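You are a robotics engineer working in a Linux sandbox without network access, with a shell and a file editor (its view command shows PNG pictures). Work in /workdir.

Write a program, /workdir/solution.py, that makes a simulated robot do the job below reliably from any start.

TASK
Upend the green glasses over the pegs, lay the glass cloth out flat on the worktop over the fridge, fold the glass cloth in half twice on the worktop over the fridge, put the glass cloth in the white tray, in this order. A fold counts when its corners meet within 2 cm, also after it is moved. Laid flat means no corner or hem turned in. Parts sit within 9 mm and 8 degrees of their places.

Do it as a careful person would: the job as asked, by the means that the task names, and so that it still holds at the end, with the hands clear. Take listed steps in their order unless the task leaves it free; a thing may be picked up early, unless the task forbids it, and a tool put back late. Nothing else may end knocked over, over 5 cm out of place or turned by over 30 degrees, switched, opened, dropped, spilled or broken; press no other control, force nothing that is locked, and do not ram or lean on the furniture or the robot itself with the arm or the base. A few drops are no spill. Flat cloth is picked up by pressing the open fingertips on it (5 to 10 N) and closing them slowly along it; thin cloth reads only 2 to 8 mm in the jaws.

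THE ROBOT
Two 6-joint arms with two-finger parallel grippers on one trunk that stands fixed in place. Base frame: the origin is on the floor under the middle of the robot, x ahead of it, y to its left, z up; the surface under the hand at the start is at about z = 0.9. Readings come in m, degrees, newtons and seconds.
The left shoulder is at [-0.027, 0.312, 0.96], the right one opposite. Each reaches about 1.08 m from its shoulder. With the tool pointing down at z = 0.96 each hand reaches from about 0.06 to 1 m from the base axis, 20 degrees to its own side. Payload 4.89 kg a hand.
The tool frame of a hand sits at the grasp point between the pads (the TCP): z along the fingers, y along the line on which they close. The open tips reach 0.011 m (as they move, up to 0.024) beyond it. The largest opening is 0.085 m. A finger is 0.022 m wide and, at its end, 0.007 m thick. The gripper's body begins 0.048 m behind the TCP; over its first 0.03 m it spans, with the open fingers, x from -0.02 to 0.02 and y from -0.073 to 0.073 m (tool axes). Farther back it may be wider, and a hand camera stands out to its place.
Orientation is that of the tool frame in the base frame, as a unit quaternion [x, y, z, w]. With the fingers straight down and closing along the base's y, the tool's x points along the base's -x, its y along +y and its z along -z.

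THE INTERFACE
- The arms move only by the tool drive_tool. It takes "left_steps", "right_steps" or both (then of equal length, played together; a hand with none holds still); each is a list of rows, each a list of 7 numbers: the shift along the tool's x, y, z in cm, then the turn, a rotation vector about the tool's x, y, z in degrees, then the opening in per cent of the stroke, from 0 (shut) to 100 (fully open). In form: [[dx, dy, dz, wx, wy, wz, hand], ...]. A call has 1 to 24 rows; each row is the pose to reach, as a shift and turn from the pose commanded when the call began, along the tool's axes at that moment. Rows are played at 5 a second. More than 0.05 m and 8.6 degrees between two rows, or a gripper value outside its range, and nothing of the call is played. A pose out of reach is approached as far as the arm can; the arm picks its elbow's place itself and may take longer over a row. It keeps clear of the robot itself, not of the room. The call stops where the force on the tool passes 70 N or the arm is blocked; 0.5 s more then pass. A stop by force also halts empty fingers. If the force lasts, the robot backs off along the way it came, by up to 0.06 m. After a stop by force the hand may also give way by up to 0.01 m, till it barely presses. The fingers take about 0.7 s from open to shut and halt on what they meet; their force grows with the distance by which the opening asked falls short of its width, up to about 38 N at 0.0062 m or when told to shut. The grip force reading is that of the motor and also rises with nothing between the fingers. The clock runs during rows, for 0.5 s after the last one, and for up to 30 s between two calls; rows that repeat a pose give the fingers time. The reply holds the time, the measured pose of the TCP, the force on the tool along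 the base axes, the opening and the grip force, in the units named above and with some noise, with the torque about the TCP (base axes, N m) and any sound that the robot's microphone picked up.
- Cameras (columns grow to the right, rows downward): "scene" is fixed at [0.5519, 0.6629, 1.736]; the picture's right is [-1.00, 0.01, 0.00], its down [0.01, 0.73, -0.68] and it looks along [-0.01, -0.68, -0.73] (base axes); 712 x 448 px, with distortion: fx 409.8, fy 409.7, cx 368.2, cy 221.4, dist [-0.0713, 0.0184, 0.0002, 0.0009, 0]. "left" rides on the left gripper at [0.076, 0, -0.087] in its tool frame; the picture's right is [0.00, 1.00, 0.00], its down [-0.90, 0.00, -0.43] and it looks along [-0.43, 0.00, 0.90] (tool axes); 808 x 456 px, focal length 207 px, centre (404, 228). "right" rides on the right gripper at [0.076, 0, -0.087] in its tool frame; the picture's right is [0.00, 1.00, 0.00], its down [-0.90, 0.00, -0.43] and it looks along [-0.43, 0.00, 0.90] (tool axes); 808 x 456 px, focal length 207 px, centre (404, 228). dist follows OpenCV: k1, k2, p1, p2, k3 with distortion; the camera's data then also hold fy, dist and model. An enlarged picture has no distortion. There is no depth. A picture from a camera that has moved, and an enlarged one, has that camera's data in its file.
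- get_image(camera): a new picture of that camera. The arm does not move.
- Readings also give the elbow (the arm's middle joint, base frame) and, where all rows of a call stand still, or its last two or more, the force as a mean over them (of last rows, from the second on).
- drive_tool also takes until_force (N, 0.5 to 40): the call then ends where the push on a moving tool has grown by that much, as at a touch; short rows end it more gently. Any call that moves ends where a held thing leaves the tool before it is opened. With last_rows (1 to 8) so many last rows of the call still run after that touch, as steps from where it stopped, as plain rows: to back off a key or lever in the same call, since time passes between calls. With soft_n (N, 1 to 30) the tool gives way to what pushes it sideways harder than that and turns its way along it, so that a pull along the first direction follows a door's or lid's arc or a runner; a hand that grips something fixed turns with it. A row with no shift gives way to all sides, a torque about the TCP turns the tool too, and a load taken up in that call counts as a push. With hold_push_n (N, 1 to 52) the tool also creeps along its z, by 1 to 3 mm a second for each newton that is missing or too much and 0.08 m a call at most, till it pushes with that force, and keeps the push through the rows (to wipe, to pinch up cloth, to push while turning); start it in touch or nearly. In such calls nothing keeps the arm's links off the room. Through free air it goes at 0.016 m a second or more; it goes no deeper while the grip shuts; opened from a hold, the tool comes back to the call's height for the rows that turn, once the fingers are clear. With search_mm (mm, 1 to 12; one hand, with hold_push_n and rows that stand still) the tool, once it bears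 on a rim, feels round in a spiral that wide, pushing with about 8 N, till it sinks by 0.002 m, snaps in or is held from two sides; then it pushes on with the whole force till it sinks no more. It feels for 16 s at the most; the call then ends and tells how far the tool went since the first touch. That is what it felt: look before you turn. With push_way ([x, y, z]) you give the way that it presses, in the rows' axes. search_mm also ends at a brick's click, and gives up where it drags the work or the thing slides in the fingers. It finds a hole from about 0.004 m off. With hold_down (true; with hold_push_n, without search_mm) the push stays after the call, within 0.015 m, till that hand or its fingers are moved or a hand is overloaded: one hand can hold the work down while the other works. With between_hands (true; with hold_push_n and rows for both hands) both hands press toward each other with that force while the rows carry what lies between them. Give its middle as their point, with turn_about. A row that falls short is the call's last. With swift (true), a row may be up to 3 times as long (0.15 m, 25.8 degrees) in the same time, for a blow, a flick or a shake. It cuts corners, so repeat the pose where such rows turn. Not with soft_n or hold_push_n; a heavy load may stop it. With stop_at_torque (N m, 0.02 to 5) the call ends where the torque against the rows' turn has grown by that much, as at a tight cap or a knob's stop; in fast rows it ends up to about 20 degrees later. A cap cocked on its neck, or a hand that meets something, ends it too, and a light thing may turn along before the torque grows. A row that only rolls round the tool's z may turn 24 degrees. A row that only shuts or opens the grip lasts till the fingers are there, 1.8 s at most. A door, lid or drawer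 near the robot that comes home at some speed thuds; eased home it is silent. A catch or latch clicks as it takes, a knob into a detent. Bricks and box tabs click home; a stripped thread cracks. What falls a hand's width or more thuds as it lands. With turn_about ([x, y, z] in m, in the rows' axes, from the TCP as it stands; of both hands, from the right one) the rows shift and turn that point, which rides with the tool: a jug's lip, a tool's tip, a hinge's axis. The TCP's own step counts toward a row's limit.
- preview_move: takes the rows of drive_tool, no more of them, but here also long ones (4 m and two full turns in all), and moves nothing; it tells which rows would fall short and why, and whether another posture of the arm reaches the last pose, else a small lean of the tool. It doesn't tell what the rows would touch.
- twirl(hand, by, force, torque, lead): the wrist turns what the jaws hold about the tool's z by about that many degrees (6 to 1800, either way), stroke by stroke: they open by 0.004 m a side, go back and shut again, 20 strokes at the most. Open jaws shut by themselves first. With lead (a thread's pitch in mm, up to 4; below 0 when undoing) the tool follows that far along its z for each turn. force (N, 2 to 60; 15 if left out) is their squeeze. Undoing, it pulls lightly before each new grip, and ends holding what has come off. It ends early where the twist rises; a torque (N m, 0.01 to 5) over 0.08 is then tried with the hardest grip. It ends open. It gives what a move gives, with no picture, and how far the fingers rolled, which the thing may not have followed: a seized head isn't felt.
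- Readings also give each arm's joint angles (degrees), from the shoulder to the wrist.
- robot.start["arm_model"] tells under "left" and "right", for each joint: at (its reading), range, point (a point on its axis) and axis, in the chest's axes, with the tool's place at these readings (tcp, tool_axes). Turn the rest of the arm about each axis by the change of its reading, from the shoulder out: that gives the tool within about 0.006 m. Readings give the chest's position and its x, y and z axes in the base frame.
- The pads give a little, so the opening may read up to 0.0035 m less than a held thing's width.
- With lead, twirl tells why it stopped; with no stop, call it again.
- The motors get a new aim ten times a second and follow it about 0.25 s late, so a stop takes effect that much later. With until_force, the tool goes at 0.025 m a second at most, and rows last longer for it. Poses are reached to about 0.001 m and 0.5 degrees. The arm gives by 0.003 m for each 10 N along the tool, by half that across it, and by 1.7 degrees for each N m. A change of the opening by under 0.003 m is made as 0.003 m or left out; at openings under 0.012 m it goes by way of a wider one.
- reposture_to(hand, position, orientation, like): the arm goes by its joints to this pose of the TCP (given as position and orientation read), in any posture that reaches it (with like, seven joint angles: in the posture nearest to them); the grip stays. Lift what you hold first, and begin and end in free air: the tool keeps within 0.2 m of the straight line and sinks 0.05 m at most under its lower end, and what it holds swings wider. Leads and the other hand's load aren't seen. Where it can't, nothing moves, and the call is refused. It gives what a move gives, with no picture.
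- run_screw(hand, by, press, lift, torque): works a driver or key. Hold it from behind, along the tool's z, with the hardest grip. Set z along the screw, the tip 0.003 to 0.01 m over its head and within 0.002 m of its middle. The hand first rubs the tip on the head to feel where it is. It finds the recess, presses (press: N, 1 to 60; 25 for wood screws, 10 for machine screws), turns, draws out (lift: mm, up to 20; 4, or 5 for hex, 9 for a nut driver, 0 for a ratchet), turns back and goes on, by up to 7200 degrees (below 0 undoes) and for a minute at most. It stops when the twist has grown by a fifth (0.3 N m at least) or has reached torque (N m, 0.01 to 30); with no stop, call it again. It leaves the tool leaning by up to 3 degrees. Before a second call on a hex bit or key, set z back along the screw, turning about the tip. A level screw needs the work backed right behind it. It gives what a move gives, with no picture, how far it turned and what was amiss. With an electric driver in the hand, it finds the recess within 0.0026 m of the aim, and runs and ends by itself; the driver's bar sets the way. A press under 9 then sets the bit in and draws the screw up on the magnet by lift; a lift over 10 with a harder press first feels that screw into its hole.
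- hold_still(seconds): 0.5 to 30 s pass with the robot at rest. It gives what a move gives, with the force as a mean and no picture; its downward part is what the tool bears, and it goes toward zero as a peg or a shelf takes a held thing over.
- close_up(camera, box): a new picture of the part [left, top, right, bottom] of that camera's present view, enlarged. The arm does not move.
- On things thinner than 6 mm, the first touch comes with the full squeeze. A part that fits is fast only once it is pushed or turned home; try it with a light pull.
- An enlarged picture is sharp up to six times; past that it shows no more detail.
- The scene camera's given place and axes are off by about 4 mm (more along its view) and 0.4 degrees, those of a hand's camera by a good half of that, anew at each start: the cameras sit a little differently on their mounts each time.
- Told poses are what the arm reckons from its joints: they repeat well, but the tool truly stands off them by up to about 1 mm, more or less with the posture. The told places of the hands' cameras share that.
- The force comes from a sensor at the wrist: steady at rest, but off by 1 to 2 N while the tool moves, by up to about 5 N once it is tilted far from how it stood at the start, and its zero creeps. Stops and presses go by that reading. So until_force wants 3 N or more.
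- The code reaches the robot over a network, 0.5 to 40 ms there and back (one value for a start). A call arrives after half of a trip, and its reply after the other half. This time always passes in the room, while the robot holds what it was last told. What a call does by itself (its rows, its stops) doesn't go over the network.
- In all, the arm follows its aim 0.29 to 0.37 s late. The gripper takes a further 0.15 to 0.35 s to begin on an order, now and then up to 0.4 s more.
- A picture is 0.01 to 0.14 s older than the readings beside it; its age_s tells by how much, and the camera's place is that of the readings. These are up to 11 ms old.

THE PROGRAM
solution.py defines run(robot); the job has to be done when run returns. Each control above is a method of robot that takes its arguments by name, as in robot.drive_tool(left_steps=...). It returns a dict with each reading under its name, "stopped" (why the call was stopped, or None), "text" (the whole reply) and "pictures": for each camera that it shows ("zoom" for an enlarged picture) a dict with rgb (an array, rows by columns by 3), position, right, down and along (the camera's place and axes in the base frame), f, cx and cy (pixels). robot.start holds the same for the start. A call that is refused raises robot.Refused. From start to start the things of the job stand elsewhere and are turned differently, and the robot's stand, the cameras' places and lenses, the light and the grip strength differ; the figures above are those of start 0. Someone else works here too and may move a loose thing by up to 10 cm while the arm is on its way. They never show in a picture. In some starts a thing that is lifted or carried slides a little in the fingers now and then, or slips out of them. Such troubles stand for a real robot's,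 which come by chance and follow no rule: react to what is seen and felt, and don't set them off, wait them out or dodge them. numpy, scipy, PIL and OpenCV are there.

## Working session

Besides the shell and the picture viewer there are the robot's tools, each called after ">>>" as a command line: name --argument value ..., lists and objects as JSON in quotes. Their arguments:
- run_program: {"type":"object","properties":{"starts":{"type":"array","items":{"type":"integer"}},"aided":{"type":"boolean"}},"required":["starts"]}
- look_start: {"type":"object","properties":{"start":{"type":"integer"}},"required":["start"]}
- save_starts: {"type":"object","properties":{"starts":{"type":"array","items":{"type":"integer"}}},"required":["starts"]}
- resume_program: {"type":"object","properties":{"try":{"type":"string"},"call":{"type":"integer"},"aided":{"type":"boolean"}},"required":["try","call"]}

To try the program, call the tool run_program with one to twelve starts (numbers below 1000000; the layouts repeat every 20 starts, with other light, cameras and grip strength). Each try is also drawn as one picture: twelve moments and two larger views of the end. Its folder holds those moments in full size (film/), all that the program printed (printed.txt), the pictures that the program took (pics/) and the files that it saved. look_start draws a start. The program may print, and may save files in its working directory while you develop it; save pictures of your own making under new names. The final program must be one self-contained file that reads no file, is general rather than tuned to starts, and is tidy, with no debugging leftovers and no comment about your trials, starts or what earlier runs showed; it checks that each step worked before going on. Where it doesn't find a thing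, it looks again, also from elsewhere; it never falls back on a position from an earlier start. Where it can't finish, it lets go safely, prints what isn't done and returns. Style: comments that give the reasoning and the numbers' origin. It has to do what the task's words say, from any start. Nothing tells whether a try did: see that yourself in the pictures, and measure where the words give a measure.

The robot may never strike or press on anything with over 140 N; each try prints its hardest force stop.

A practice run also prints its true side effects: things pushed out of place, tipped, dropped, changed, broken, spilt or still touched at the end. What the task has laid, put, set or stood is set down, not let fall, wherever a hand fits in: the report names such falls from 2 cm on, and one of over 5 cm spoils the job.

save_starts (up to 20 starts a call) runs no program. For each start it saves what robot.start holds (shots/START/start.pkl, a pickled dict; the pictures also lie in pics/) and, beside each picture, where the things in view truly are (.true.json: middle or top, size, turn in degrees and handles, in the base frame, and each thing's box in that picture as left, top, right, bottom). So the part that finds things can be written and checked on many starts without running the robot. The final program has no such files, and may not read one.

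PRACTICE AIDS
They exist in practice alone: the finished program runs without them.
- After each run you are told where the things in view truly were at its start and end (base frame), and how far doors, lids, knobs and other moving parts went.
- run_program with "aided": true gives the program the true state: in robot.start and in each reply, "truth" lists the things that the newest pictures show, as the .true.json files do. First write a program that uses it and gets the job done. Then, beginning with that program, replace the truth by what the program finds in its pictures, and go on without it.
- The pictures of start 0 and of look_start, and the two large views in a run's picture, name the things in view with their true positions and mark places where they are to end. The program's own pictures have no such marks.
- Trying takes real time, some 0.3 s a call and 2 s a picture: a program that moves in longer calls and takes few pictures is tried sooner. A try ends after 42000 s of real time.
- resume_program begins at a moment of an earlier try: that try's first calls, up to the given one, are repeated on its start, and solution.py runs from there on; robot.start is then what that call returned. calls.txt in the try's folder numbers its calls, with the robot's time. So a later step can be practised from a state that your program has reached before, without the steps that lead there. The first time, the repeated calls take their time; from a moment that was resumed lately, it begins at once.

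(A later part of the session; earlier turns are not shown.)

```bash
cd /workdir; cat src/d_glass.py; cat exp/dev.py
```

```text
# One hand cannot upend a glass between its neighbours and the wall. So the right hand lifts it by its
# top, the left one takes its middle here and rolls it over, and the right one takes it back by its foot.
# At this height the turning glass and both hands pass over any glass that still stands.
MEETING = Pose([0.55, -0.02, 1.125], down(-70, 52))
UPWARD = -MEETING.R[:, 0]
MEETING_AXES = np.array([MEETING.R[:, 1], np.cross(UPWARD, MEETING.R[:, 1]), UPWARD]).T
# From the first two places the right hand's camera sees every rim from nearly above, and the whole board.
# The other two are for a second look.
GLASS_LOOKOUTS = ((0.63, -0.19, 1.23), (0.73, -0.41, 1.21)), ((0.76, -0.2, 1.21), (0.57, -0.38, 1.23))
# Open worktop that both hands reach, for laying down a fallen glass; and where a hand waits while the other works.
CLEARING = np.array([0.52, 0.1])
WAITING = {"left": Pose([0.45, 0.42, 1.22], down()), "right": Pose([0.45, -0.42, 1.22], down())}
LEFT_WAY_IN = Pose([0.45, 0.2, 1.22], down(-30, 20))
# 10 mm under the glass's width gives the full squeeze, and little to undo if nothing is there.
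GRIP_OPENING = 0.038


def meeting(lean, off=0.0):
    """The right hand at the upper end of the glass whose middle is at the meeting place, or `off` it."""
    return Pose(MEETING.p + UPWARD * (GLASS_HEIGHT / 2 - GRIP_DEPTH + off), MEETING_AXES @ down(0, lean))


def rolled(degrees):
    return Pose(MEETING.p, MEETING.R @ spin(Z, -degrees))


def astride(xy, yaw):
    """The way down onto the middle of a lying glass; the fingertips end 4 mm over the worktop."""
    return [Pose(at(xy, z), down(yaw)) for z in (CARRY, TABLE + 0.11, TABLE + GLASS_RADIUS + 0.002)]


class GlassWork:
    """Upends the glasses over the pegs."""

    def __init__(self, body):
        self.body, self.board, self.lean, self.vacant = body, None, 0.0, HUB[:2]
        self.filled, self.standing, self.lying, self.missed, self.count = [], [], None, [], 0
        self.hub_joints = body.arms["right"].solve(stack([Pose(HUB, down())]), body.joints("right")[None])[0][0]

    @functools.cache
    def approaches(self, post, opening, leans=LEANS):
        return Approaches(self.body.arms["right"], self.hub_joints, post, post[2], opening, leans)

    @staticmethod
    def post(xy, level):
        """A glass as (x, y, top), rounded to 4 mm so that the ways worked out for it serve again after the next look."""
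        return (*np.round(xy / 0.004) * 0.004, level + GLASS_HEIGHT)

    def upended(self):
        return [self.post(self.board.peg(j), BOARD_TOP) for j in self.filled]

    def upright(self):
        return [self.post(xy, TABLE) for xy in self.standing] + self.upended()

    def holds(self, side):
        return GRIP_OPENING + 0.003 < self.body.width(side) < 2 * GLASS_RADIUS + 0.006

    def check_hold(self, side):
        if not self.holds(side):
            raise Trouble("the %s hand holds no glass" % side)

    def grip(self, side):
        self.body.jaws(4, **{side: GRIP_OPENING})
        self.check_hold(side)

    def survey(self):
        """Find the board and the glasses, and see that those put on the pegs are there."""
        body, pictures, self.lying = self.body, [], None
        body.opening["right"] = 0.0
        for lookouts in GLASS_LOOKOUTS:
            for lookout in sorted(lookouts, key=lambda lookout: norm(lookout - body.aim["right"].p)):
                body.go(right=Pose(lookout, down()))
                pictures.append(body.look("right", [144, 0, 664, 294]))
                dev_glass(body, "survey")  # dev
            self.board = find_board(pictures, self.board)
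            if self.board is not None:
                self.standing = find_glasses(pictures, self.board)
                self.filled = [j for j in self.filled if not seen_bare(pictures, self.board.peg(j))]
                self.count = max(self.count, len(self.standing) + len(self.filled))
                print("   seen", mm(self.board.middle), round(self.board.yaw, 1), *map(mm, self.standing), self.filled)  # dev
                if len(self.standing) + len(self.filled) >= len(PEG_STEPS):
                    return
        if self.board is None:
            raise Trouble("the peg board is not in sight")
        self.lying = find_lying(pictures, self.upright())
        self.count = max(self.count, len(self.upright()) + (self.lying is not None))

    def take(self, xy, yaw):
        """Lift a glass by its top, looking twice on the way down in case it has been moved."""
        body, R = self.body, down(yaw, self.lean)
        body.opening["right"] = TAKE_OPENING
        for height in (CARRY, TABLE + GLASS_HEIGHT + 0.05):
            body.go(right=Pose(at(xy, height), R))
            seen = find_rim(body.look("right"), xy)
            dev_glass(body, "hover")  # dev
            # If two surveys in a row find it at the same place, it is the near look that errs.
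            if seen is None and all(norm(xy - place) > 0.006 for place in self.missed):
                self.missed.append(xy)
                raise Trouble("the glass is no longer where it stood")
            # From low down a leaning hand sees the rim too flatly to place it better.
            xy = seen if height == CARRY and seen is not None else xy
        on = Pose(at(xy, TABLE + GLASS_HEIGHT - GRIP_DEPTH), R)
        if body.play(body.tracks({"right": [on]}, 0.01), until_force=6):
            raise Trouble("the fingers met something above the glass")
        self.grip("right")
        body.go(right=[on.shifted(0.02 * Z), Pose(at(xy, CARRY), R), Pose(HUB, down(0, self.lean))])
        self.check_hold("right")

    def turn_over(self, new_lean):
        body, lean = self.body, self.lean
        body.go(right=[meeting(lean, 0.03), meeting(lean)])
        body.go(step=0.025, left=MEETING)
        self.grip("left")
        body.jaws(right=TAKE_OPENING)
        body.go(right=[meeting(lean, 0.09), meeting(new_lean, 0.09)])
        body.go(turn=15, left=[rolled(90), rolled(180)])
        self.take_over(180, new_lean)

    def take_over(self, roll, lean):
        """The right hand takes the glass by its foot from the left one."""
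        body = self.body
        self.check_hold("left")
        body.look("right"); dev_glass(body, "rolled")  # dev
        body.go(step=0.02, right=meeting(lean))
        self.grip("right")
        self.lean = lean
        body.jaws(left=TAKE_OPENING)
        body.go(left=rolled(roll).back(0.12))
        body.go(turn=15, left=[rolled(roll / 2).back(0.12), MEETING.back(0.12)])
        body.go(right=meeting(lean, 0.03))

    def lay_down(self, side, yaw):
        """Lay a glass that is held by its middle in the clearing."""
        body, way = self.body, astride(CLEARING, yaw)
        body.go(**{side: way[:2]})
        body.play(body.tracks({side: [way[2].shifted(-0.004 * Z)]}, 0.005), until_force=5)
        body.jaws(**{side: TAKE_OPENING})
        body.go(**{side: way[0]})

    def pick_up(self):
        """Take a fallen glass by its middle; False if neither hand has room there.

        The left hand then holds it as it does in turning one over. What only the right hand reaches is laid out for it.
        """
        body, (xy, foot) = self.body, self.lying
        posts = self.upright() + [(*self.board.peg(j), PEG_TOP) for j in range(len(PEG_STEPS))]
        for (side, usual), flip in itertools.product((("left", 20), ("right", -20)), (0, 180)):
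            yaw, other = wrapped(foot + flip), SIDES[side == "left"]
            ways = {side: [body.aim[side], Pose(at(xy, CARRY), down(usual)), *astride(xy, yaw)], other: [WAITING[other]]}
            if abs(yaw - usual) < 130 and body.room(ways, LEAVE_OPENING, posts) > 0.003:
                break
        else:
            return False
        say("   picks up with", side, mm(xy), round(foot))  # dev
        body.opening.update(left=TAKE_OPENING, right=TAKE_OPENING)
        body.go(**{other: WAITING[other]})
        body.opening[side] = LEAVE_OPENING + 0.004
        body.go(**{side: ways[side][1:4]})
        seen = find_lying([body.look(side)], self.upright())
        dev_glass(body, "astride")  # dev
        if seen is None or norm(seen[0] - xy) > 0.02:
            raise Trouble("the fallen glass has rolled away")
        # From close by, the glass's place across its axis is known best; the jaws square it up.
        way = astride(xy + cross(heading(yaw), seen[0] - xy) * heading(yaw + 90)[:2], yaw)
        body.go(**{side: way[1]})
        body.play(body.tracks({side: way[2:]}, 0.01), until_force=6)
        if body.fingertips(side)[2] > TABLE + 0.02:
            raise Trouble("the fingers met something beside the fallen glass")
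        self.grip(side)
        body.go(**{side: [way[0], Pose(at(xy, CARRY), down(usual))]})
        self.check_hold(side)
        if side == "right":
            self.lay_down(side, usual)
            body.go(right=Pose(HUB, down()))
            body.go(left=[LEFT_WAY_IN, MEETING.back(0.12)])
            return True
        free = [j for j in range(len(PEG_STEPS)) if j not in self.filled]
        (*_, lean), peg = max((self.approaches(self.post(self.board.peg(j), BOARD_TOP), LEAVE_OPENING).best(self.upright()), j) for j in free)
        body.go(left=[rolled(90).back(0.06), rolled(flip).back(0.06), rolled(flip)])
        body.go(right=[Pose(HUB + (0, -0.1, 0.05), down(0, lean)), meeting(lean, 0.09)])
        self.take_over(flip, lean)
        self.put(peg)
        return True

    def hover(self, xy, level):
        """Carry the held glass over a place, with the hand turned so that it will have room down there."""
        yaw = self.approaches(self.post(xy, level), LEAVE_OPENING, (self.lean,)).best(self.upright())[2]
        self.body.go(right=Pose(at(xy, CARRY), down(yaw, self.lean)))
        self.check_hold("right")

    def set_down(self, level, leeway=0.03):
        """Lower the held glass till it touches; let go only if it then stands on this level.

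        It may have slid up to 3 cm in the fingers; a touch above that is a peg's head.
        """
        body, over, seat = self.body, self.body.aim["right"], level + GLASS_HEIGHT - GRIP_DEPTH
        touched = body.play(body.tracks({"right": [Pose(at(over.p, seat - 0.03), over.R)]}, 0.005), until_force=5)
        print("   seat", round(1000 * (body.pose("right").p[2] - seat)), body.force("right"), bool(touched))  # dev
        self.check_hold("right")
        stands = bool(touched) and body.pose("right").p[2] < seat + leeway
        if stands:
            body.jaws(right=LEAVE_OPENING)
        body.go(right=over)
        return stands

    def put(self, peg):
        """Set the glass over a peg, looking on the way in case the board has been moved."""
        body = self.body
        for _ in range(4):
            body.go(right=Pose(HUB, down(0, self.lean)))
            board, pictures = self.board, [body.look("right")]
            dev_glass(body, "hub")  # dev
            self.hover(board.peg(peg), BOARD_TOP)
            self.board = find_board(pictures + [body.look("right")], board)
            dev_glass(body, "over peg")  # dev
            if self.board is board and self.set_down(BOARD_TOP):
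                self.filled.append(peg)
                return
        raise Trouble("the glass does not go over its peg")

    def recover(self):
        """After a mishap: get both hands clear, and put a glass that is still held back on the worktop."""
        body = self.body
        body.note(body.robot.hold_still(seconds=0.5))
        held = [side for side in SIDES if body.opening[side] == GRIP_OPENING and self.holds(side)]
        if "right" not in held:
            body.jaws(right=TAKE_OPENING)
            body.go(right=Pose(at(body.aim["right"].p, CARRY), body.aim["right"].R))
            body.go(right=WAITING["right"])
        if held == ["left"]:
            body.go(left=Pose(at(body.aim["left"].p, CARRY), body.aim["left"].R))
            self.lay_down("left", 20)
        body.jaws(left=TAKE_OPENING)
        if norm(body.aim["left"].p - MEETING.p) < 0.1:
            body.go(left=body.aim["left"].back(0.12))
        body.go(left=[Pose(at(body.aim["left"].p, max(CARRY, body.aim["left"].p[2])), body.aim["left"].R),
                      rolled(90).back(0.12), MEETING.back(0.12)])
        if "right" in held:
            body.go(right=[Pose(at(body.aim["right"].p, CARRY), body.aim["right"].R), Pose(HUB, down(0, self.lean))])
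            self.hover(self.vacant, TABLE)
            if not self.set_down(TABLE, GLASS_HEIGHT / 2):
                raise Trouble("the glass cannot be set down")

    def upend_one(self):
        free = [j for j in range(len(PEG_STEPS)) if j not in self.filled]
        glasses = [self.post(xy, TABLE) for xy in self.standing]
        pegs = [self.post(self.board.peg(j), BOARD_TOP) for j in free]
        takes = [self.approaches(post, TAKE_OPENING) for post in glasses]
        puts = [self.approaches(post, LEAVE_OPENING) for post in pegs]
        i, j = plan_order(takes, puts, glasses, pegs, self.upended())
        others = glasses[:i] + glasses[i + 1:] + self.upended()
        (_, gap, yaw, lean), new_lean = takes[i].best(others), puts[j].best(others)[3]
        print("glass", mm(self.standing[i]), round(gap, 3), yaw, lean, "peg", free[j], np.array(puts[j].best(others)[1:]))  # dev
        self.vacant, self.lean = self.standing.pop(i), lean
        self.take(self.vacant, yaw)
        self.turn_over(new_lean)
        self.put(free[j])

    def upend_all(self):
        body = self.body
        body.opening["left"] = TAKE_OPENING
        body.go(left=[LEFT_WAY_IN, MEETING.back(0.12)])
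        for _ in range(20):
            self.survey()
            if len(self.filled) == len(PEG_STEPS):
                break
            try:
                if self.lying is not None and self.pick_up():
                    continue
                if not self.standing:
                    break
                self.upend_one()
            except Trouble as trouble:
                say("glass:", str(trouble)[:60])  # dev
                self.recover()
        if not self.filled or len(self.filled) < min(self.count, len(PEG_STEPS)):
            raise Trouble("%d of %d glasses are on the pegs" % (len(self.filled), self.count))
        body.go(left=[LEFT_WAY_IN, LOOKOUTS["left"]])


import pickle
np.set_printoptions(precision=3, suppress=True, linewidth=200)
def mm(p): return '('+','.join(f'{v*1000:.0f}' for v in p)+')'
def things(r):
    T=r.get('truth',[]); return T['things'] if isinstance(T,dict) else T
def dev(b,n='',crops=()):
    for s in crops: b.look(s,[264,160,544,318])
    if 'truth' in b.last: b.note(b.robot.get_image(camera='scene'))
    t=[t for t in things(b.last) if t['name']=='glass cloth']
    print(f"{b.last['time']:.0f} {n}",*[f"{s[0].upper()}{mm(b.fingertips(s)-TABLE*Z)}w{b.width(s)*1000:.1f}" for s in SIDES],*(['T',t[0]['lies_open'],*[mm(np.array(c)-TABLE*Z) for c in t[0]['own_corners']],gaps(t[0]['own_corners'])] if t else []))
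def gaps(C):
    C=np.array(C); d=lambda i,j: round(1000*norm(C[i]-C[j]))
    return f"G {d(0,3)} {d(1,2)} all {max(d(i,j) for i in range(4) for j in range(i))}" if max(d(0,3),d(1,2))<100 else f"D {d(0,2)} {d(1,3)}"
def peek(b,S,which=range(4)):
    for e in [S.ends[i] for i in which]:
        s='left' if e.p[1]>.04 else 'right'; u,v=S.pictures[SIDES.index(s)].pixels(at(e.p+.025*e.inward,TABLE))*500/808+SURVEY_BOXES[s][:2]
        u,v=np.clip(u,70,738),np.clip(v,40,416); b.look(s,[u-68,v-38,u+68,v+38])
def dev_sheet(b,S):
    print('   S',round(S.area/.44/.32,3),mm(S.sides),*[f"{mm(c.p)}{c.heading:.0f}{'L' if c.long_first else 'S'}{c.free*1000:.0f}" for c in S.corners]); dev(b,'survey')
def resumed(robot):
    if 'arm_model' not in robot.start:
        s=pickle.load(open('/workdir/shots/0/start.pkl','rb'))
        robot.start={**s,**robot.hold_still(seconds=0.5)}
    b=Body(robot); b.note(robot.get_image(camera='scene')); return b
class FakeTray:
    middle=np.array([.454,-.483]); yaw=-1
    def covers(s,xy,m): return (np.abs(xy[...,0]-.454)<.1325+m)&(np.abs(xy[...,1]+.483)<.1+m)
POSTS0=[(.817,-.118,1.056),(.838,-.186,1.056),(.862,-.252,1.056)]
import json,builtins
LOG=open('log.txt','w'); _tr=open('truth.jsonl','w')
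def print(*a): builtins.print(*a,file=LOG,flush=True)
def say(*a): builtins.print(*a,flush=True); print(*a)
def dev_glass(b,n):
    T=things(b.last); _tr.write(json.dumps(dict(n=n,t=b.last['time'],things=[t for t in T if 'juice' in t['name'] or 'peg' in t['name'] or t['name']=='white tray'],L=[b.pose('left').p.tolist(),b.pose('left').R.tolist(),b.width('left')],R=[b.pose('right').p.tolist(),b.pose('right').R.tolist(),b.width('right')]))+'\n'); _tr.flush()
    s='left' if n=='rolled' else 'right'; P=b.pose(s)
    G=sorted([t for t in T if 'juice' in t['name']],key=lambda t:norm(np.array(t['centre'])-P.p))
    print(f"{b.last['time']:.0f} {n} w {b.width('left')*1000:.0f} {b.width('right')*1000:.0f}",*([mm(P.R.T@(np.array(G[0]['centre'])-P.p)),'tilt',G[0]['tilt']] if G and n!='survey' else []))

import os,re
def start_number(robot):
    m=re.search(r'start(\d+)',os.getcwd()+' '+os.path.realpath('log.txt'))
    if m: return int(m.group(1))
    b=[t for t in things(robot.start) if t['name']=='peg board'][0]['centre']
    B=[[t for c in ('scene','right') for t in json.load(open(f'/workdir/shots/{s}/pics/000_{c}.true.json'))['things'] if t['name']=='peg board'][0]['centre'] for s in range(20)]
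    return int(np.linalg.norm(np.array(B)-b,axis=1).argmin())
import traceback
```

```bash
cd /workdir; ls -d runs/* 2>/dev/null | tail -5; ls
```

```text
runs/061_start131
runs/061_start132
runs/061_start133
runs/061_start134
runs/061_start135
__pycache__
ed.py
exp
final.sh
gl.py
lg.sh
m.sh
mk.sh
mont.py
pics
runs
sh.sh
shots
show.sh
solution.py
src
src_037
src_041
src_045
src_050
src_051
src_053
src_054
src_055
src_056
src_057
src_060
src_061
start0
t_a.py
t_c.py
t_c1.py
t_c2.py
t_c3.py
t_c4.py
t_c5.py
t_c6.py
t_c7.py
t_c8.py
t_c9.py
t_ca.py
t_cb.py
t_cc.py
t_cd.py
t_ce.py
t_cf.py
t_cg.py
t_ch.py
t_ci.py
t_cj.py
t_corner.py
t_dry.py
t_dry2.py
t_dry3.py
t_dry4.py
t_dry5.py
t_f.py
t_f2.py
t_free.py
t_g.py
t_g2.py
t_gl.py
t_hand.py
t_ik.py
t_ik2.py
t_j.py
t_j2.py
t_j3.py
t_j4.py
t_j5.py
t_j6.py
t_j7.py
t_j8.py
t_j9.py
t_k.py
t_k2.py
t_k3.py
t_k4.py
t_k5.py
t_l.py
t_m.py
t_o.py
t_p2.py
t_pair.py
t_pics.py
t_plan.py
t_r.py
t_r2.py
t_s.py
t_sh.py
t_sl.py
t_sp.py
t_tab.py
t_tip.py
t_tray.py
t_two.py
t_v.py
t_w.py
t_w2.py
t_w3.py
t_w4.py
t_w5.py
t_w6.py
t_w7.py
t_x1.py
t_x2.py
t_x3.py
t_x4.py
t_x5.py
t_x6.py
t_y1.py
t_y2.py
t_y3.py
t_y4.py
t_y5.py
t_y6.py
t_y7.py
t_z1.py
t_z2.py
t_z3.py
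t_z4.py
t_z5.py
t_z6.py
t_z7.py
t_z8.py
tools.py
v
```

```bash
cd /workdir; cat exp/e44.py; echo ------; sed -n '/== flat/,$p' runs/061_start124/log.txt | cut -c1-210 | head -120
```

```text
import traceback
whole=run; plain_dev=dev
DROP={0:('hang',1,['right']),1:('hang',1,['left','right']),2:('apex',1,['left']),3:('apex',2,['right']),4:('hanging',1,['left']),5:('hang',1,['left'])}
def run(robot):
    n=start_number(robot); VARIANT.update(turns=42); name,count,sides=DROP[n%6]; seen=[0]
    def hooked(b,m='',crops=()):
        plain_dev(b,m,crops)
        if m==name:
            seen[0]+=1
            if seen[0]==count:
                say('DROP',name,count,sides,round(b.last['time'])); b.jaws(6,**{s:.04 for s in sides}); b.jaws(4,**{s:0.0 for s in sides}); plain_dev(b,'dropped')
    globals()['dev']=hooked
    old=ClothWork.finish
    def finish(self):
        print('== flat')
        try: old(self)
        except Exception as e:
            say('TROUBLE',repr(e)[:100],round(self.body.last['time'])); print(traceback.format_exc()[-900:]); print(self.body.last['text'][:300]); dev(self.body,'trouble'); raise
    ClothWork.finish=finish
    whole(robot)
------
== flat
   S 0.25 (136,226,148,229)
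319 survey L(569,210,335)w0.0 R(559,-231,327)w0.0 T 0.28 (364,-347,1) (594,-360,3) (588,-198,1) (357,-215,1) D 269 278
   S 0.459 (176,272,209,275) (427,-303)83L98 (640,-132)162S92 (331,-155)-5S54
333 survey L(569,210,335)w0.0 R(561,-230,325)w0.0 T 0.48 (426,-308,1) (639,-135,3) (631,-33,2) (360,-166,1) D 343 281
   option False (0, 180) 40 (427,-303) 0.95 (640,-132) 0.96 4.7
   tip (640,-132) (641,-137)
   tip (427,-303) (424,-307)
345 pinched L(603,-124,6)w51.9 R(431,-265,1)w0.0 T 0.48 (430,-277,1) (641,-135,3) (631,-33,2) (360,-166,1) D 316 283
   tip (641,-137) (642,-137)
   tip (424,-307) (422,-307)
359 pinched L(604,-124,6)w51.9 R(428,-260,1)w2.0 T 0.49 (427,-278,1) (643,-134,3) (631,-31,1) (360,-169,1) D 320 285
369 pinched L(605,-125,1)w2.7 R(428,-260,1)w2.0 T 0.49 (428,-278,1) (620,-128,1) (633,-27,2) (360,-169,1) D 324 263
   span 0.354 [-0.2 -2.7  0.1] [-0.1  2.1 -0.6]
382 hang L(500,240,359)w2.3 R(500,-120,360)w2.0 T 0.17 (519,-128,358) (508,245,346) (485,250,90) (488,-176,121) D 465 478
388 laid L(352,238,9)w2.3 R(350,-118,9)w2.0 T 0.77 (369,-129,9) (363,244,2) (598,258,1) (546,-179,1) D 450 461
   S 0.753 (396,233,433,266) (540,-174)117L91 (599,255)-140S69
395 survey L(570,211,336)w0.0 R(560,-231,325)w0.0 T 0.78 (379,-147,1) (363,245,3) (597,257,1) (538,-179,1) D 459 459
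   dent 15 -28
   blunt 8
410 shoved L(589,216,1)w85.4 R(590,-96,1)w85.4 T 0.97 (366,-167,1) (378,240,27) (668,274,1) (671,-159,1) D 534 496
   S 0.935 (410,303,424,298) (368,-163)52S62 (671,-153)129L89 (670,271)-137S56
416 survey L(570,210,336)w0.0 R(560,-230,325)w0.0 T 0.98 (365,-167,1) (377,242,27) (668,273,1) (671,-158,1) D 534 497
   dent 10 -18
   blunt 13
427 shoved L(683,101,1)w86.2 R(388,99,1)w86.2 T 0.96 (303,246,1) (716,240,27) (760,-35,1) (321,-52,1) D 536 492
   S 0.92 (300,435,286,413) (325,-48)40L89 (760,-32)135S47
432 survey L(570,212,331)w0.0 R(560,-231,319)w0.0 T 0.96 (303,247,1) (717,241,27) (760,-36,1) (321,-53,1) D 538 494
443 shoved L(540,252,1)w86.2 R(542,-52,0)w86.6 T 0.94 (682,336,1) (675,-81,27) (405,-125,1) (386,314,1) D 538 490
   S 0.917 (440,284,409,297) (686,332)-129S90 (389,319)-50L86
449 survey L(570,211,336)w0.0 R(560,-230,326)w0.0 T 0.95 (684,335,1) (675,-83,27) (404,-125,1) (386,314,1) D 539 492
   dent 14 -18
   blunt 21
466 shoved L(588,203,0)w87.0 R(587,-85,-0)w87.0 T 0.96 (664,265,1) (652,-149,27) (361,-178,1) (364,256,1) D 537 498
   S 0.936 (428,300,410,300) (363,-173)41S47 (668,264)-135S69 (367,255)-52L89
472 survey L(569,210,335)w0.0 R(560,-230,326)w0.0 T 0.96 (665,265,1) (651,-148,27) (361,-178,1) (364,256,1) D 537 496
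   dent 13 -21
   blunt 13
483 shoved L(686,101,1)w86.2 R(388,99,1)w86.2 T 0.96 (762,-52,1) (346,-41,27) (308,238,1) (744,248,1) D 539 493
   S 0.917 (282,425,293,428) (762,-51)136S89 (742,245)-137L89 (314,245)-52S46
489 survey L(570,210,336)w0.0 R(559,-231,325)w0.0 T 0.96 (761,-53,1) (345,-42,27) (309,239,1) (745,248,1) D 538 495
500 shoved L(536,249,1)w86.6 R(539,-48,1)w86.6 T 0.96 (384,-125,1) (398,291,27) (677,326,1) (683,-110,1) D 538 493
   S 0.927 (420,298,428,289) (382,-118)45S70 (682,-107)129L88 (683,319)-144S42
506 survey L(570,209,336)w0.0 R(559,-231,326)w0.0 T 0.96 (381,-124,1) (397,292,27) (681,324,1) (681,-112,1) D 539 495
   dent 9 -18
   blunt 11
522 shoved L(587,213,0)w86.6 R(587,-94,-0)w87.0 T 0.98 (352,-166,1) (381,246,28) (667,274,1) (662,-159,1) D 541 494
   S 0.946 (416,308,426,294) (355,-162)45S87 (663,-154)132L88 (670,271)-143S45
528 survey L(570,211,336)w0.0 R(561,-230,325)w0.0 T 0.98 (352,-166,1) (381,247,28) (668,274,1) (663,-159,1) D 542 495
   dent 6 -19
   blunt 13
   option False (0, 0) 90 (663,-154) 0.96 (670,271) 0.89 4.8
   tip (670,271) (671,274)
   tip (663,-154) (663,-156)
542 pinched L(638,249,6)w52.3 R(635,-125,1)w2.3 T 0.97 (366,-183,1) (388,228,28) (676,262,1) (646,-140,1) D 542 450
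546 pinched L(639,247,1)w2.0 R(635,-124,1)w2.3 T 0.94 (370,-172,1) (403,241,28) (656,246,1) (646,-139,1) D 506 452
   span 0.369 [ 0.4 -2.3 -0.3] [-0.2  2.2 -0.4]
552 hang L(501,248,357)w2.0 R(500,-127,357)w2.3 T 0.17 (461,-192,113) (486,231,99) (513,246,345) (509,-136,339) D 498 439
558 laid L(351,246,7)w2.0 R(351,-127,8)w2.3 T 0.73 (515,-201,1) (604,218,3) (367,246,4) (365,-140,2) D 471 430
   S 0.708 (435,215,419,265) (548,-199)128L92 (344,265)-45L63
567 survey L(570,210,335)w0.0 R(560,-230,326)w0.0 T 0.74 (515,-200,1) (605,218,3) (373,256,3) (366,-138,2) D 478 429
   dent 17 -11
   blunt 10
582 shoved L(590,210,1)w85.4 R(590,-90,1)w86.2 T 0.92 (636,-154,1) (663,268,2) (363,271,4) (386,-156,1) D 505 506
   S 0.887 (430,277,414,300) (389,-152)51S83 (669,-148)137L91 (365,279)-51L86
588 survey L(569,210,335)w0.0 R(559,-230,326)w0.0 T 0.92 (636,-155,1) (664,268,2) (363,271,4) (386,-156,1) D 506 507
   dent 18 -19
   blunt 13
598 shoved L(688,101,1)w86.2 R(389,100,0)w86.2 T 0.91 (325,-26,1) (749,-33,2) (737,262,4) (311,220,1) D 503 506
   S 0.885 (275,420,296,425) (331,-53)48L89 (738,263)-133L86 (313,222)-35S92
604 survey L(570,210,336)w0.0 R(560,-230,326)w0.0 T 0.92 (325,-25,1) (748,-35,2) (737,262,4) (311,221,1) D 502 506
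615 shoved L(535,247,1)w86.6 R(538,-47,1)w86.2 T 0.91 (406,315,1) (398,-109,2) (690,-99,4) (653,326,1) D 502 504
   S 0.879 (420,295,426,275) (691,-101)133L87 (654,325)-127S59 (377,316)-38L60
621 survey L(569,210,336)w0.0 R(559,-230,326)w0.0 T 0.91 (406,315,1) (395,-108,2) (689,-100,4) (653,326,1) D 502 505
   dent 15 -18
   blunt 12
637 shoved L(588,212,0)w87.0 R(588,-93,-0)w87.0 T 0.99 (354,290,4) (358,-140,3) (661,-153,5) (664,273,1) D 539 514
   S 0.956 (432,302,423,310) (361,-136)46S84 (662,-153)132L88 (667,271)-135S49 (357,295)-51L61
643 survey L(570,210,336)w0.0 R(559,-230,326)w0.0 T 0.99 (355,290,4) (359,-140,3) (661,-153,5) (665,274,1) D 538 515
   dent 10 -16
   blunt 11
   curl (-8,-5,-2,-10)
652 shoved L(618,224,1)w86.2 R(410,-90,0)w86.6 T 1.0 (355,289,4) (358,-145,3) (661,-152,5) (667,280,1) D 537 525
   S 0.965 (435,303,429,308) (360,-141)44S57 (663,-153)133L87 (666,277)-132S49 (358,293)-49L63
658 survey L(568,211,331)w0.0 R(561,-231,320)w0.0 T 0.99 (355,289,4) (358,-146,3) (661,-153,5) (666,279,1) D 538 525
   dent 11 -16
   blunt 10
666 shoved L(616,230,1)w85.4 R(411,-95,1)w85.4 T 1.0 (356,283,4) (355,-149,3) (661,-150,5) (668,284,1) D 530 534
   S 0.949 (432,305,425,309) (357,-144)46S76 (663,-149)133L88 (666,278)-130S56 (358,288)-48L54
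672 survey L(570,211,332)w0.0 R(561,-230,321)w0.0 T 0.99 (356,283,4) (355,-148,3) (661,-150,4) (666,280,1) D 530 529
   dent 11 -11
   blunt 13
== fold1
   line 0.04100000000000001
680 shoved L(373,173,1)w86.2 R(373,-139,1)w85.4 T 0.99 (284,227,4) (284,-201,-4) (590,-203,4) (594,226,1) D 528 528
   over 0.26 0.26 -8
   over 0.2 0.26 4
683 edge (3,2) (283,224) (278,-203) L(302,210,77)w85.0 R(303,-179,77)w85.0 T 0.99 (283,227,-2) (284,-201,-4) (589,-204,4) (593,225,1) D 529 526
694 scooped L(293,202,1)w1.6 R(294,-182,5)w2.0 T 1.0 (284,227,14) (285,-195,17) (583,-208,4) (592,224,1) D 528 520
   span 0.397 [ 0.3 -0.9  0.5] [-1.2  1.4  0.5]
699 drawn L(256,209,73)w1.6 R(259,-188,69)w1.6 T 0.92 (254,234,88) (258,-201,85) (525,-205,4) (532,222,1) D 523 511
   tip (513,225) (537,220)
   tip (513,-204) (524,-206)
   aside 3 -1
702 apex L(377,209,147)w1.6 R(376,-188,141)w1.6 T 0.54 (377,234,162) (376,-202,157) (525,-205,4) (532,222,1) D 489 478
706 down L(516,209,11)w1.6 R(500,-189,11)w1.6 T 0.51 (528,234,22) (512,-202,23) (525,-205,5) (533,223,1) G 24 22 all 439
711 released L(520,247,108)w23.8 R(504,-226,108)w23.8 T 0.52 (535,233,1) (522,-203,6) (525,-205,5) (533,223,1) G 10 4 all 438
   S 0.492 (436,151,436,158) (373,-211)48S90 (525,-207)129L89 (537,232)-135S75 (379,228)-47L85
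715 survey L(572,211,335)w0.0 R(561,-229,325)w0.0 T 0.52 (535,233,1) (522,-203,6) (525,-205,5) (533,223,1) G 10 4 all 438
726 shoved L(694,61,2)w86.6 R(388,59,1)w86.6 T 0.51 (763,-8,1) (330,-11,7) (327,-13,4) (754,-6,1) G 9 5 all 436
   S 0.484 (152,436,156,431) (327,-10)44L87 (765,-6)137S91 (751,149)-133L86 (315,145)-48S54
731 survey L(569,210,336)w0.0 R(560,-231,326)w0.0 T 0.52 (764,-8,1) (329,-11,6) (327,-13,4) (754,-6,1) G 10 3 all 437
== fold2
   line 0.06000000000000001
741 shoved L(367,61,2)w85.4 R(450,-300,289)w85.0 T 0.51 (717,-26,1) (279,-16,-2) (277,-18,-4) (710,-23,1) G 8 3 all 440
   over 0.21 0.28 -6
   over 0.24 0.16 7
746 edge (3,2) (273,130) (273,-22) L(302,114,77)w84.6 R(303,6,80)w85.0 T 0.51 (717,-26,1) (280,-17,-2) (276,-18,-5) (709,-23,1) G 9 5 all 441
755 scooped L(295,107,5)w2.3 R(294,-0,7)w2.3 T 0.5 (709,-30,1) (282,-16,25) (281,-17,24) (703,-26,1) G 7 2 all 429
   span 0.106 [-0.3 -1.9  3.3] [-0.2  1.2  0.6]
```

```bash
cd /workdir; sed -n '/== flat/,$p' runs/061_start134/log.txt | cut -c1-210 | head -70; ls -la --time-style=full-iso runs/061_start1*/log.txt runs/061_start124/solution.py runs/058_start11*/log.txt 2>/dev/null
```

```text
== flat
   S 0.253 (137,221,154,226) (588,-346)138S88
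393 survey L(570,211,334)w0.0 R(560,-230,326)w0.0 T 0.28 (364,-347,1) (594,-360,3) (588,-198,1) (357,-215,1) D 269 278
   S 0.431 (171,253,205,274) (432,-305)87L99 (628,-146)152S86 (334,-161)-7S55
406 survey L(570,211,334)w0.0 R(560,-230,325)w0.0 T 0.46 (436,-313,1) (633,-151,3) (635,-49,2) (366,-174,1) D 331 268
   option False (0, 180) 41 (432,-305) 0.94 (628,-146) 0.94 4.7
   tip (628,-146) (632,-149)
   tip (432,-305) (432,-312)
419 pinched L(595,-130,6)w52.0 R(435,-271,1)w2.0 T 0.46 (440,-283,0) (633,-152,3) (635,-49,2) (366,-174,1) D 305 268
423 pinched L(596,-131,2)w2.4 R(435,-271,1)w2.0 T 0.45 (440,-283,0) (611,-142,1) (639,-45,2) (366,-174,1) D 310 247
   span 0.337 [-0.2 -3.5  0.9] [0.  2.3 0. ]
436 hang L(500,232,360)w2.4 R(499,-111,360)w2.0 T 0.17 (506,-105,347) (518,238,350) (491,304,125) (486,-117,89) D 466 442
442 laid L(350,231,8)w2.4 R(351,-111,9)w2.0 T 0.75 (365,-112,1) (369,237,11) (540,319,1) (605,-118,1) D 465 426
   S 0.718 (400,263,435,222) (599,-113)135L89
450 survey L(571,211,335)w0.0 R(561,-231,327)w0.0 T 0.76 (382,-130,3) (379,254,14) (539,319,1) (604,-117,1) D 476 434
   dent 28 -21
   blunt 13
466 shoved L(590,218,2)w85.2 R(590,-98,1)w85.6 T 0.94 (363,-161,1) (388,270,1) (670,275,1) (673,-159,1) D 533 515
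   S 0.889 (426,302,426,277) (362,-158)48S80 (664,-153)128L90 (665,274)-131S49 (389,269)-62L79
473 survey L(570,210,336)w0.0 R(560,-230,326)w0.0 T 0.94 (363,-161,1) (388,270,1) (670,275,1) (673,-159,1) D 533 515
   dent 30 -18
   blunt 10
484 shoved L(684,101,1)w85.6 R(389,99,1)w86.0 T 0.94 (315,247,1) (746,228,1) (762,-46,1) (323,-58,1) D 534 511
   S 0.888 (302,429,268,428) (322,-53)40L89 (754,-43)143S47 (743,225)-151L87 (315,249)-45S49
490 survey L(570,210,336)w0.0 R(560,-231,326)w0.0 T 0.94 (315,248,1) (747,227,1) (761,-48,1) (322,-58,1) D 535 512
501 shoved L(536,249,1)w86.0 R(539,-50,1)w86.0 T 0.93 (689,316,1) (665,-115,1) (393,-128,1) (385,310,1) D 534 509
   S 0.884 (433,268,424,299) (388,-123)47S39 (655,-111)120L72 (686,314)-131S91 (386,310)-51L89
506 survey L(570,210,336)w0.0 R(560,-230,325)w0.0 T 0.93 (691,315,1) (663,-117,1) (390,-127,1) (385,311,1) D 535 510
   dent 27 -17
   blunt 11
523 shoved L(588,211,1)w86.4 R(588,-91,0)w86.4 T 0.96 (671,273,1) (672,-156,1) (381,-180,1) (368,259,1) D 538 514
   S 0.912 (434,286,421,298) (379,-174)47S66 (663,-150)125L71 (669,273)-131S90 (369,259)-51L89
529 survey L(570,210,336)w0.0 R(560,-231,326)w0.0 T 0.96 (673,272,1) (672,-156,1) (380,-180,1) (368,259,1) D 539 514
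   dent 18 -19
   blunt 11
540 shoved L(693,101,1)w86.0 R(388,99,1)w86.0 T 0.97 (767,-52,1) (334,-54,1) (315,241,1) (752,246,1) D 539 515
   S 0.916 (294,423,293,433) (333,-47)36L73 (759,-51)138S91 (749,244)-138L88 (315,243)-48S46
546 survey L(570,210,336)w0.0 R(560,-230,326)w0.0 T 0.97 (767,-53,1) (334,-53,1) (315,243,1) (753,246,1) D 540 515
557 shoved L(539,251,1)w86.0 R(541,-52,1)w86.0 T 0.96 (388,-131,1) (389,302,1) (684,319,1) (685,-118,1) D 539 514
   S 0.911 (425,293,431,291) (383,-126)49S71 (677,-116)130L89 (679,317)-132S88 (391,301)-51L82
562 survey L(569,210,333)w0.0 R(561,-229,321)w0.0 T 0.97 (386,-130,1) (389,302,1) (686,319,1) (684,-121,1) D 540 516
   dent 12 -15
   blunt 10
578 shoved L(588,216,1)w86.4 R(588,-96,0)w86.4 T 1.0 (367,-170,1) (364,259,1) (671,278,1) (672,-161,1) D 541 521
   S 0.936 (424,297,430,303) (366,-166)47S82 (665,-154)130L89 (667,276)-135S89 (366,259)-47L88
584 survey L(570,209,336)w0.0 R(560,-230,325)w0.0 T 1.0 (367,-170,1) (365,259,1) (671,278,1) (673,-161,1) D 541 521
   dent 5 -14
   blunt 11
   curl (-2,-6,-7,0)
593 shoved L(415,211,1)w86.0 R(615,-106,1)w85.6 T 1.0 (367,-168,1) (364,265,1) (673,275,1) (676,-165,1) D 538 531
   S 0.944 (427,303,433,302) (365,-165)47S90 (669,-159)131L89 (668,274)-135S90 (366,264)-48L89
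599 survey L(571,209,331)w0.0 R(561,-230,322)w0.0 T 1.0 (367,-169,1) (364,264,1) (673,275,1) (676,-165,1) D 539 530
   dent 5 -13
   blunt 10
607 shoved L(417,214,1)w85.6 R(617,-110,1)w85.6 T 1.0 (367,-167,1) (364,267,1) (673,273,1) (676,-167,1) D 536 535
   S 0.942 (427,303,433,303) (365,-162)45S90 (668,-161)129L88 (669,272)-137S89 (366,265)-48L85
613 survey L(571,211,331)w0.0 R(560,-231,322)w0.0 T 1.0 (367,-167,1) (364,265,1) (673,273,1) (676,-167,1) D 536 533
   dent 7 -12
   blunt 10
== fold1
   line 0.04150000000000001
622 shoved L(373,170,1)w85.6 R(373,-137,1)w86.4 T 1.0 (289,-201,1) (286,229,-6) (594,240,1) (595,-200,1) D 536 529
   over 0.22 0.26 4
   over 0.19 0.24 7
626 edge (2,-1) (280,233) (282,-204) L(303,208,80)w85.2 R(303,-176,80)w85.2 T 0.99 (286,-201,0) (285,229,-7) (594,240,1) (595,-201,1) D 538 530
636 scooped L(295,211,6)w2.0 R(294,-182,4)w1.6 T 0.99 (286,-199,16) (284,226,20) (586,243,1) (594,-199,1) D 534 526
   span 0.403 [ 1.  -2.6  0.7] [ 0.2  3.5 -0.9]
641 drawn L(259,216,70)w1.6 R(257,-187,71)w1.6 T 0.93 (256,-204,86) (257,231,87) (526,242,1) (533,-196,1) D 528 516
   tip (511,230) (524,244)
   tip (511,-200) (531,-197)
-rw-r--r-- 1 agent agent  10370 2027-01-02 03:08:25.609566019 +0000 runs/058_start112/log.txt
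-rw-r--r-- 1 agent agent   8423 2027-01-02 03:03:04.997552496 +0000 runs/058_start113/log.txt
-rw-r--r-- 1 agent agent   8369 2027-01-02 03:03:30.625553577 +0000 runs/058_start114/log.txt
-rw-r--r-- 1 agent agent   8431 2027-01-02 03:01:27.117548368 +0000 runs/058_start115/log.txt
-rw-r--r-- 1 agent agent   8471 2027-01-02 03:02:05.833550001 +0000 runs/058_start116/log.txt
-rw-r--r-- 1 agent agent  10600 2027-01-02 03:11:16.577573230 +0000 runs/058_start117/log.txt
-rw-r--r-- 1 agent agent  15318 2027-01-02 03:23:43.689604742 +0000 runs/058_start118/log.txt
-rw-r--r-- 1 agent agent   8467 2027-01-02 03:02:13.025550304 +0000 runs/058_start119/log.txt
-rw-r--r-- 1 agent agent  20493 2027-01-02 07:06:21.858168168 +0000 runs/061_start124/log.txt
-rw-r--r-- 1 agent agent 103985 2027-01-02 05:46:50.645242598 +0000 runs/061_start124/solution.py
-rw-r--r-- 1 agent agent  22549 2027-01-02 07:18:07.398197926 +0000 runs/061_start125/log.txt
-rw-r--r-- 1 agent agent  21274 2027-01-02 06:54:00.490136898 +0000 runs/061_start126/log.txt
-rw-r--r-- 1 agent agent  11040 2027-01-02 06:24:13.930061544 +0000 runs/061_start127/log.txt
-rw-r--r-- 1 agent agent  20427 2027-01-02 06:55:21.022140295 +0000 runs/061_start128/log.txt
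-rw-r--r-- 1 agent agent  21430 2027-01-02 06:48:07.450122007 +0000 runs/061_start129/log.txt
-rw-r--r-- 1 agent agent  23442 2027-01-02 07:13:40.170186655 +0000 runs/061_start130/log.txt
-rw-r--r-- 1 agent agent  21622 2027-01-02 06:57:25.750862369 +0000 runs/061_start131/log.txt
-rw-r--r-- 1 agent agent  12347 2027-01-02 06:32:46.130083148 +0000 runs/061_start132/log.txt
-rw-r--r-- 1 agent agent  21556 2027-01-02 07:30:35.594229484 +0000 runs/061_start133/log.txt
-rw-r--r-- 1 agent agent  18630 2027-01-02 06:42:56.826108906 +0000 runs/061_start134/log.txt
-rw-r--r-- 1 agent agent  23927 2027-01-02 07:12:36.079652037 +0000 runs/061_start135/log.txt
```

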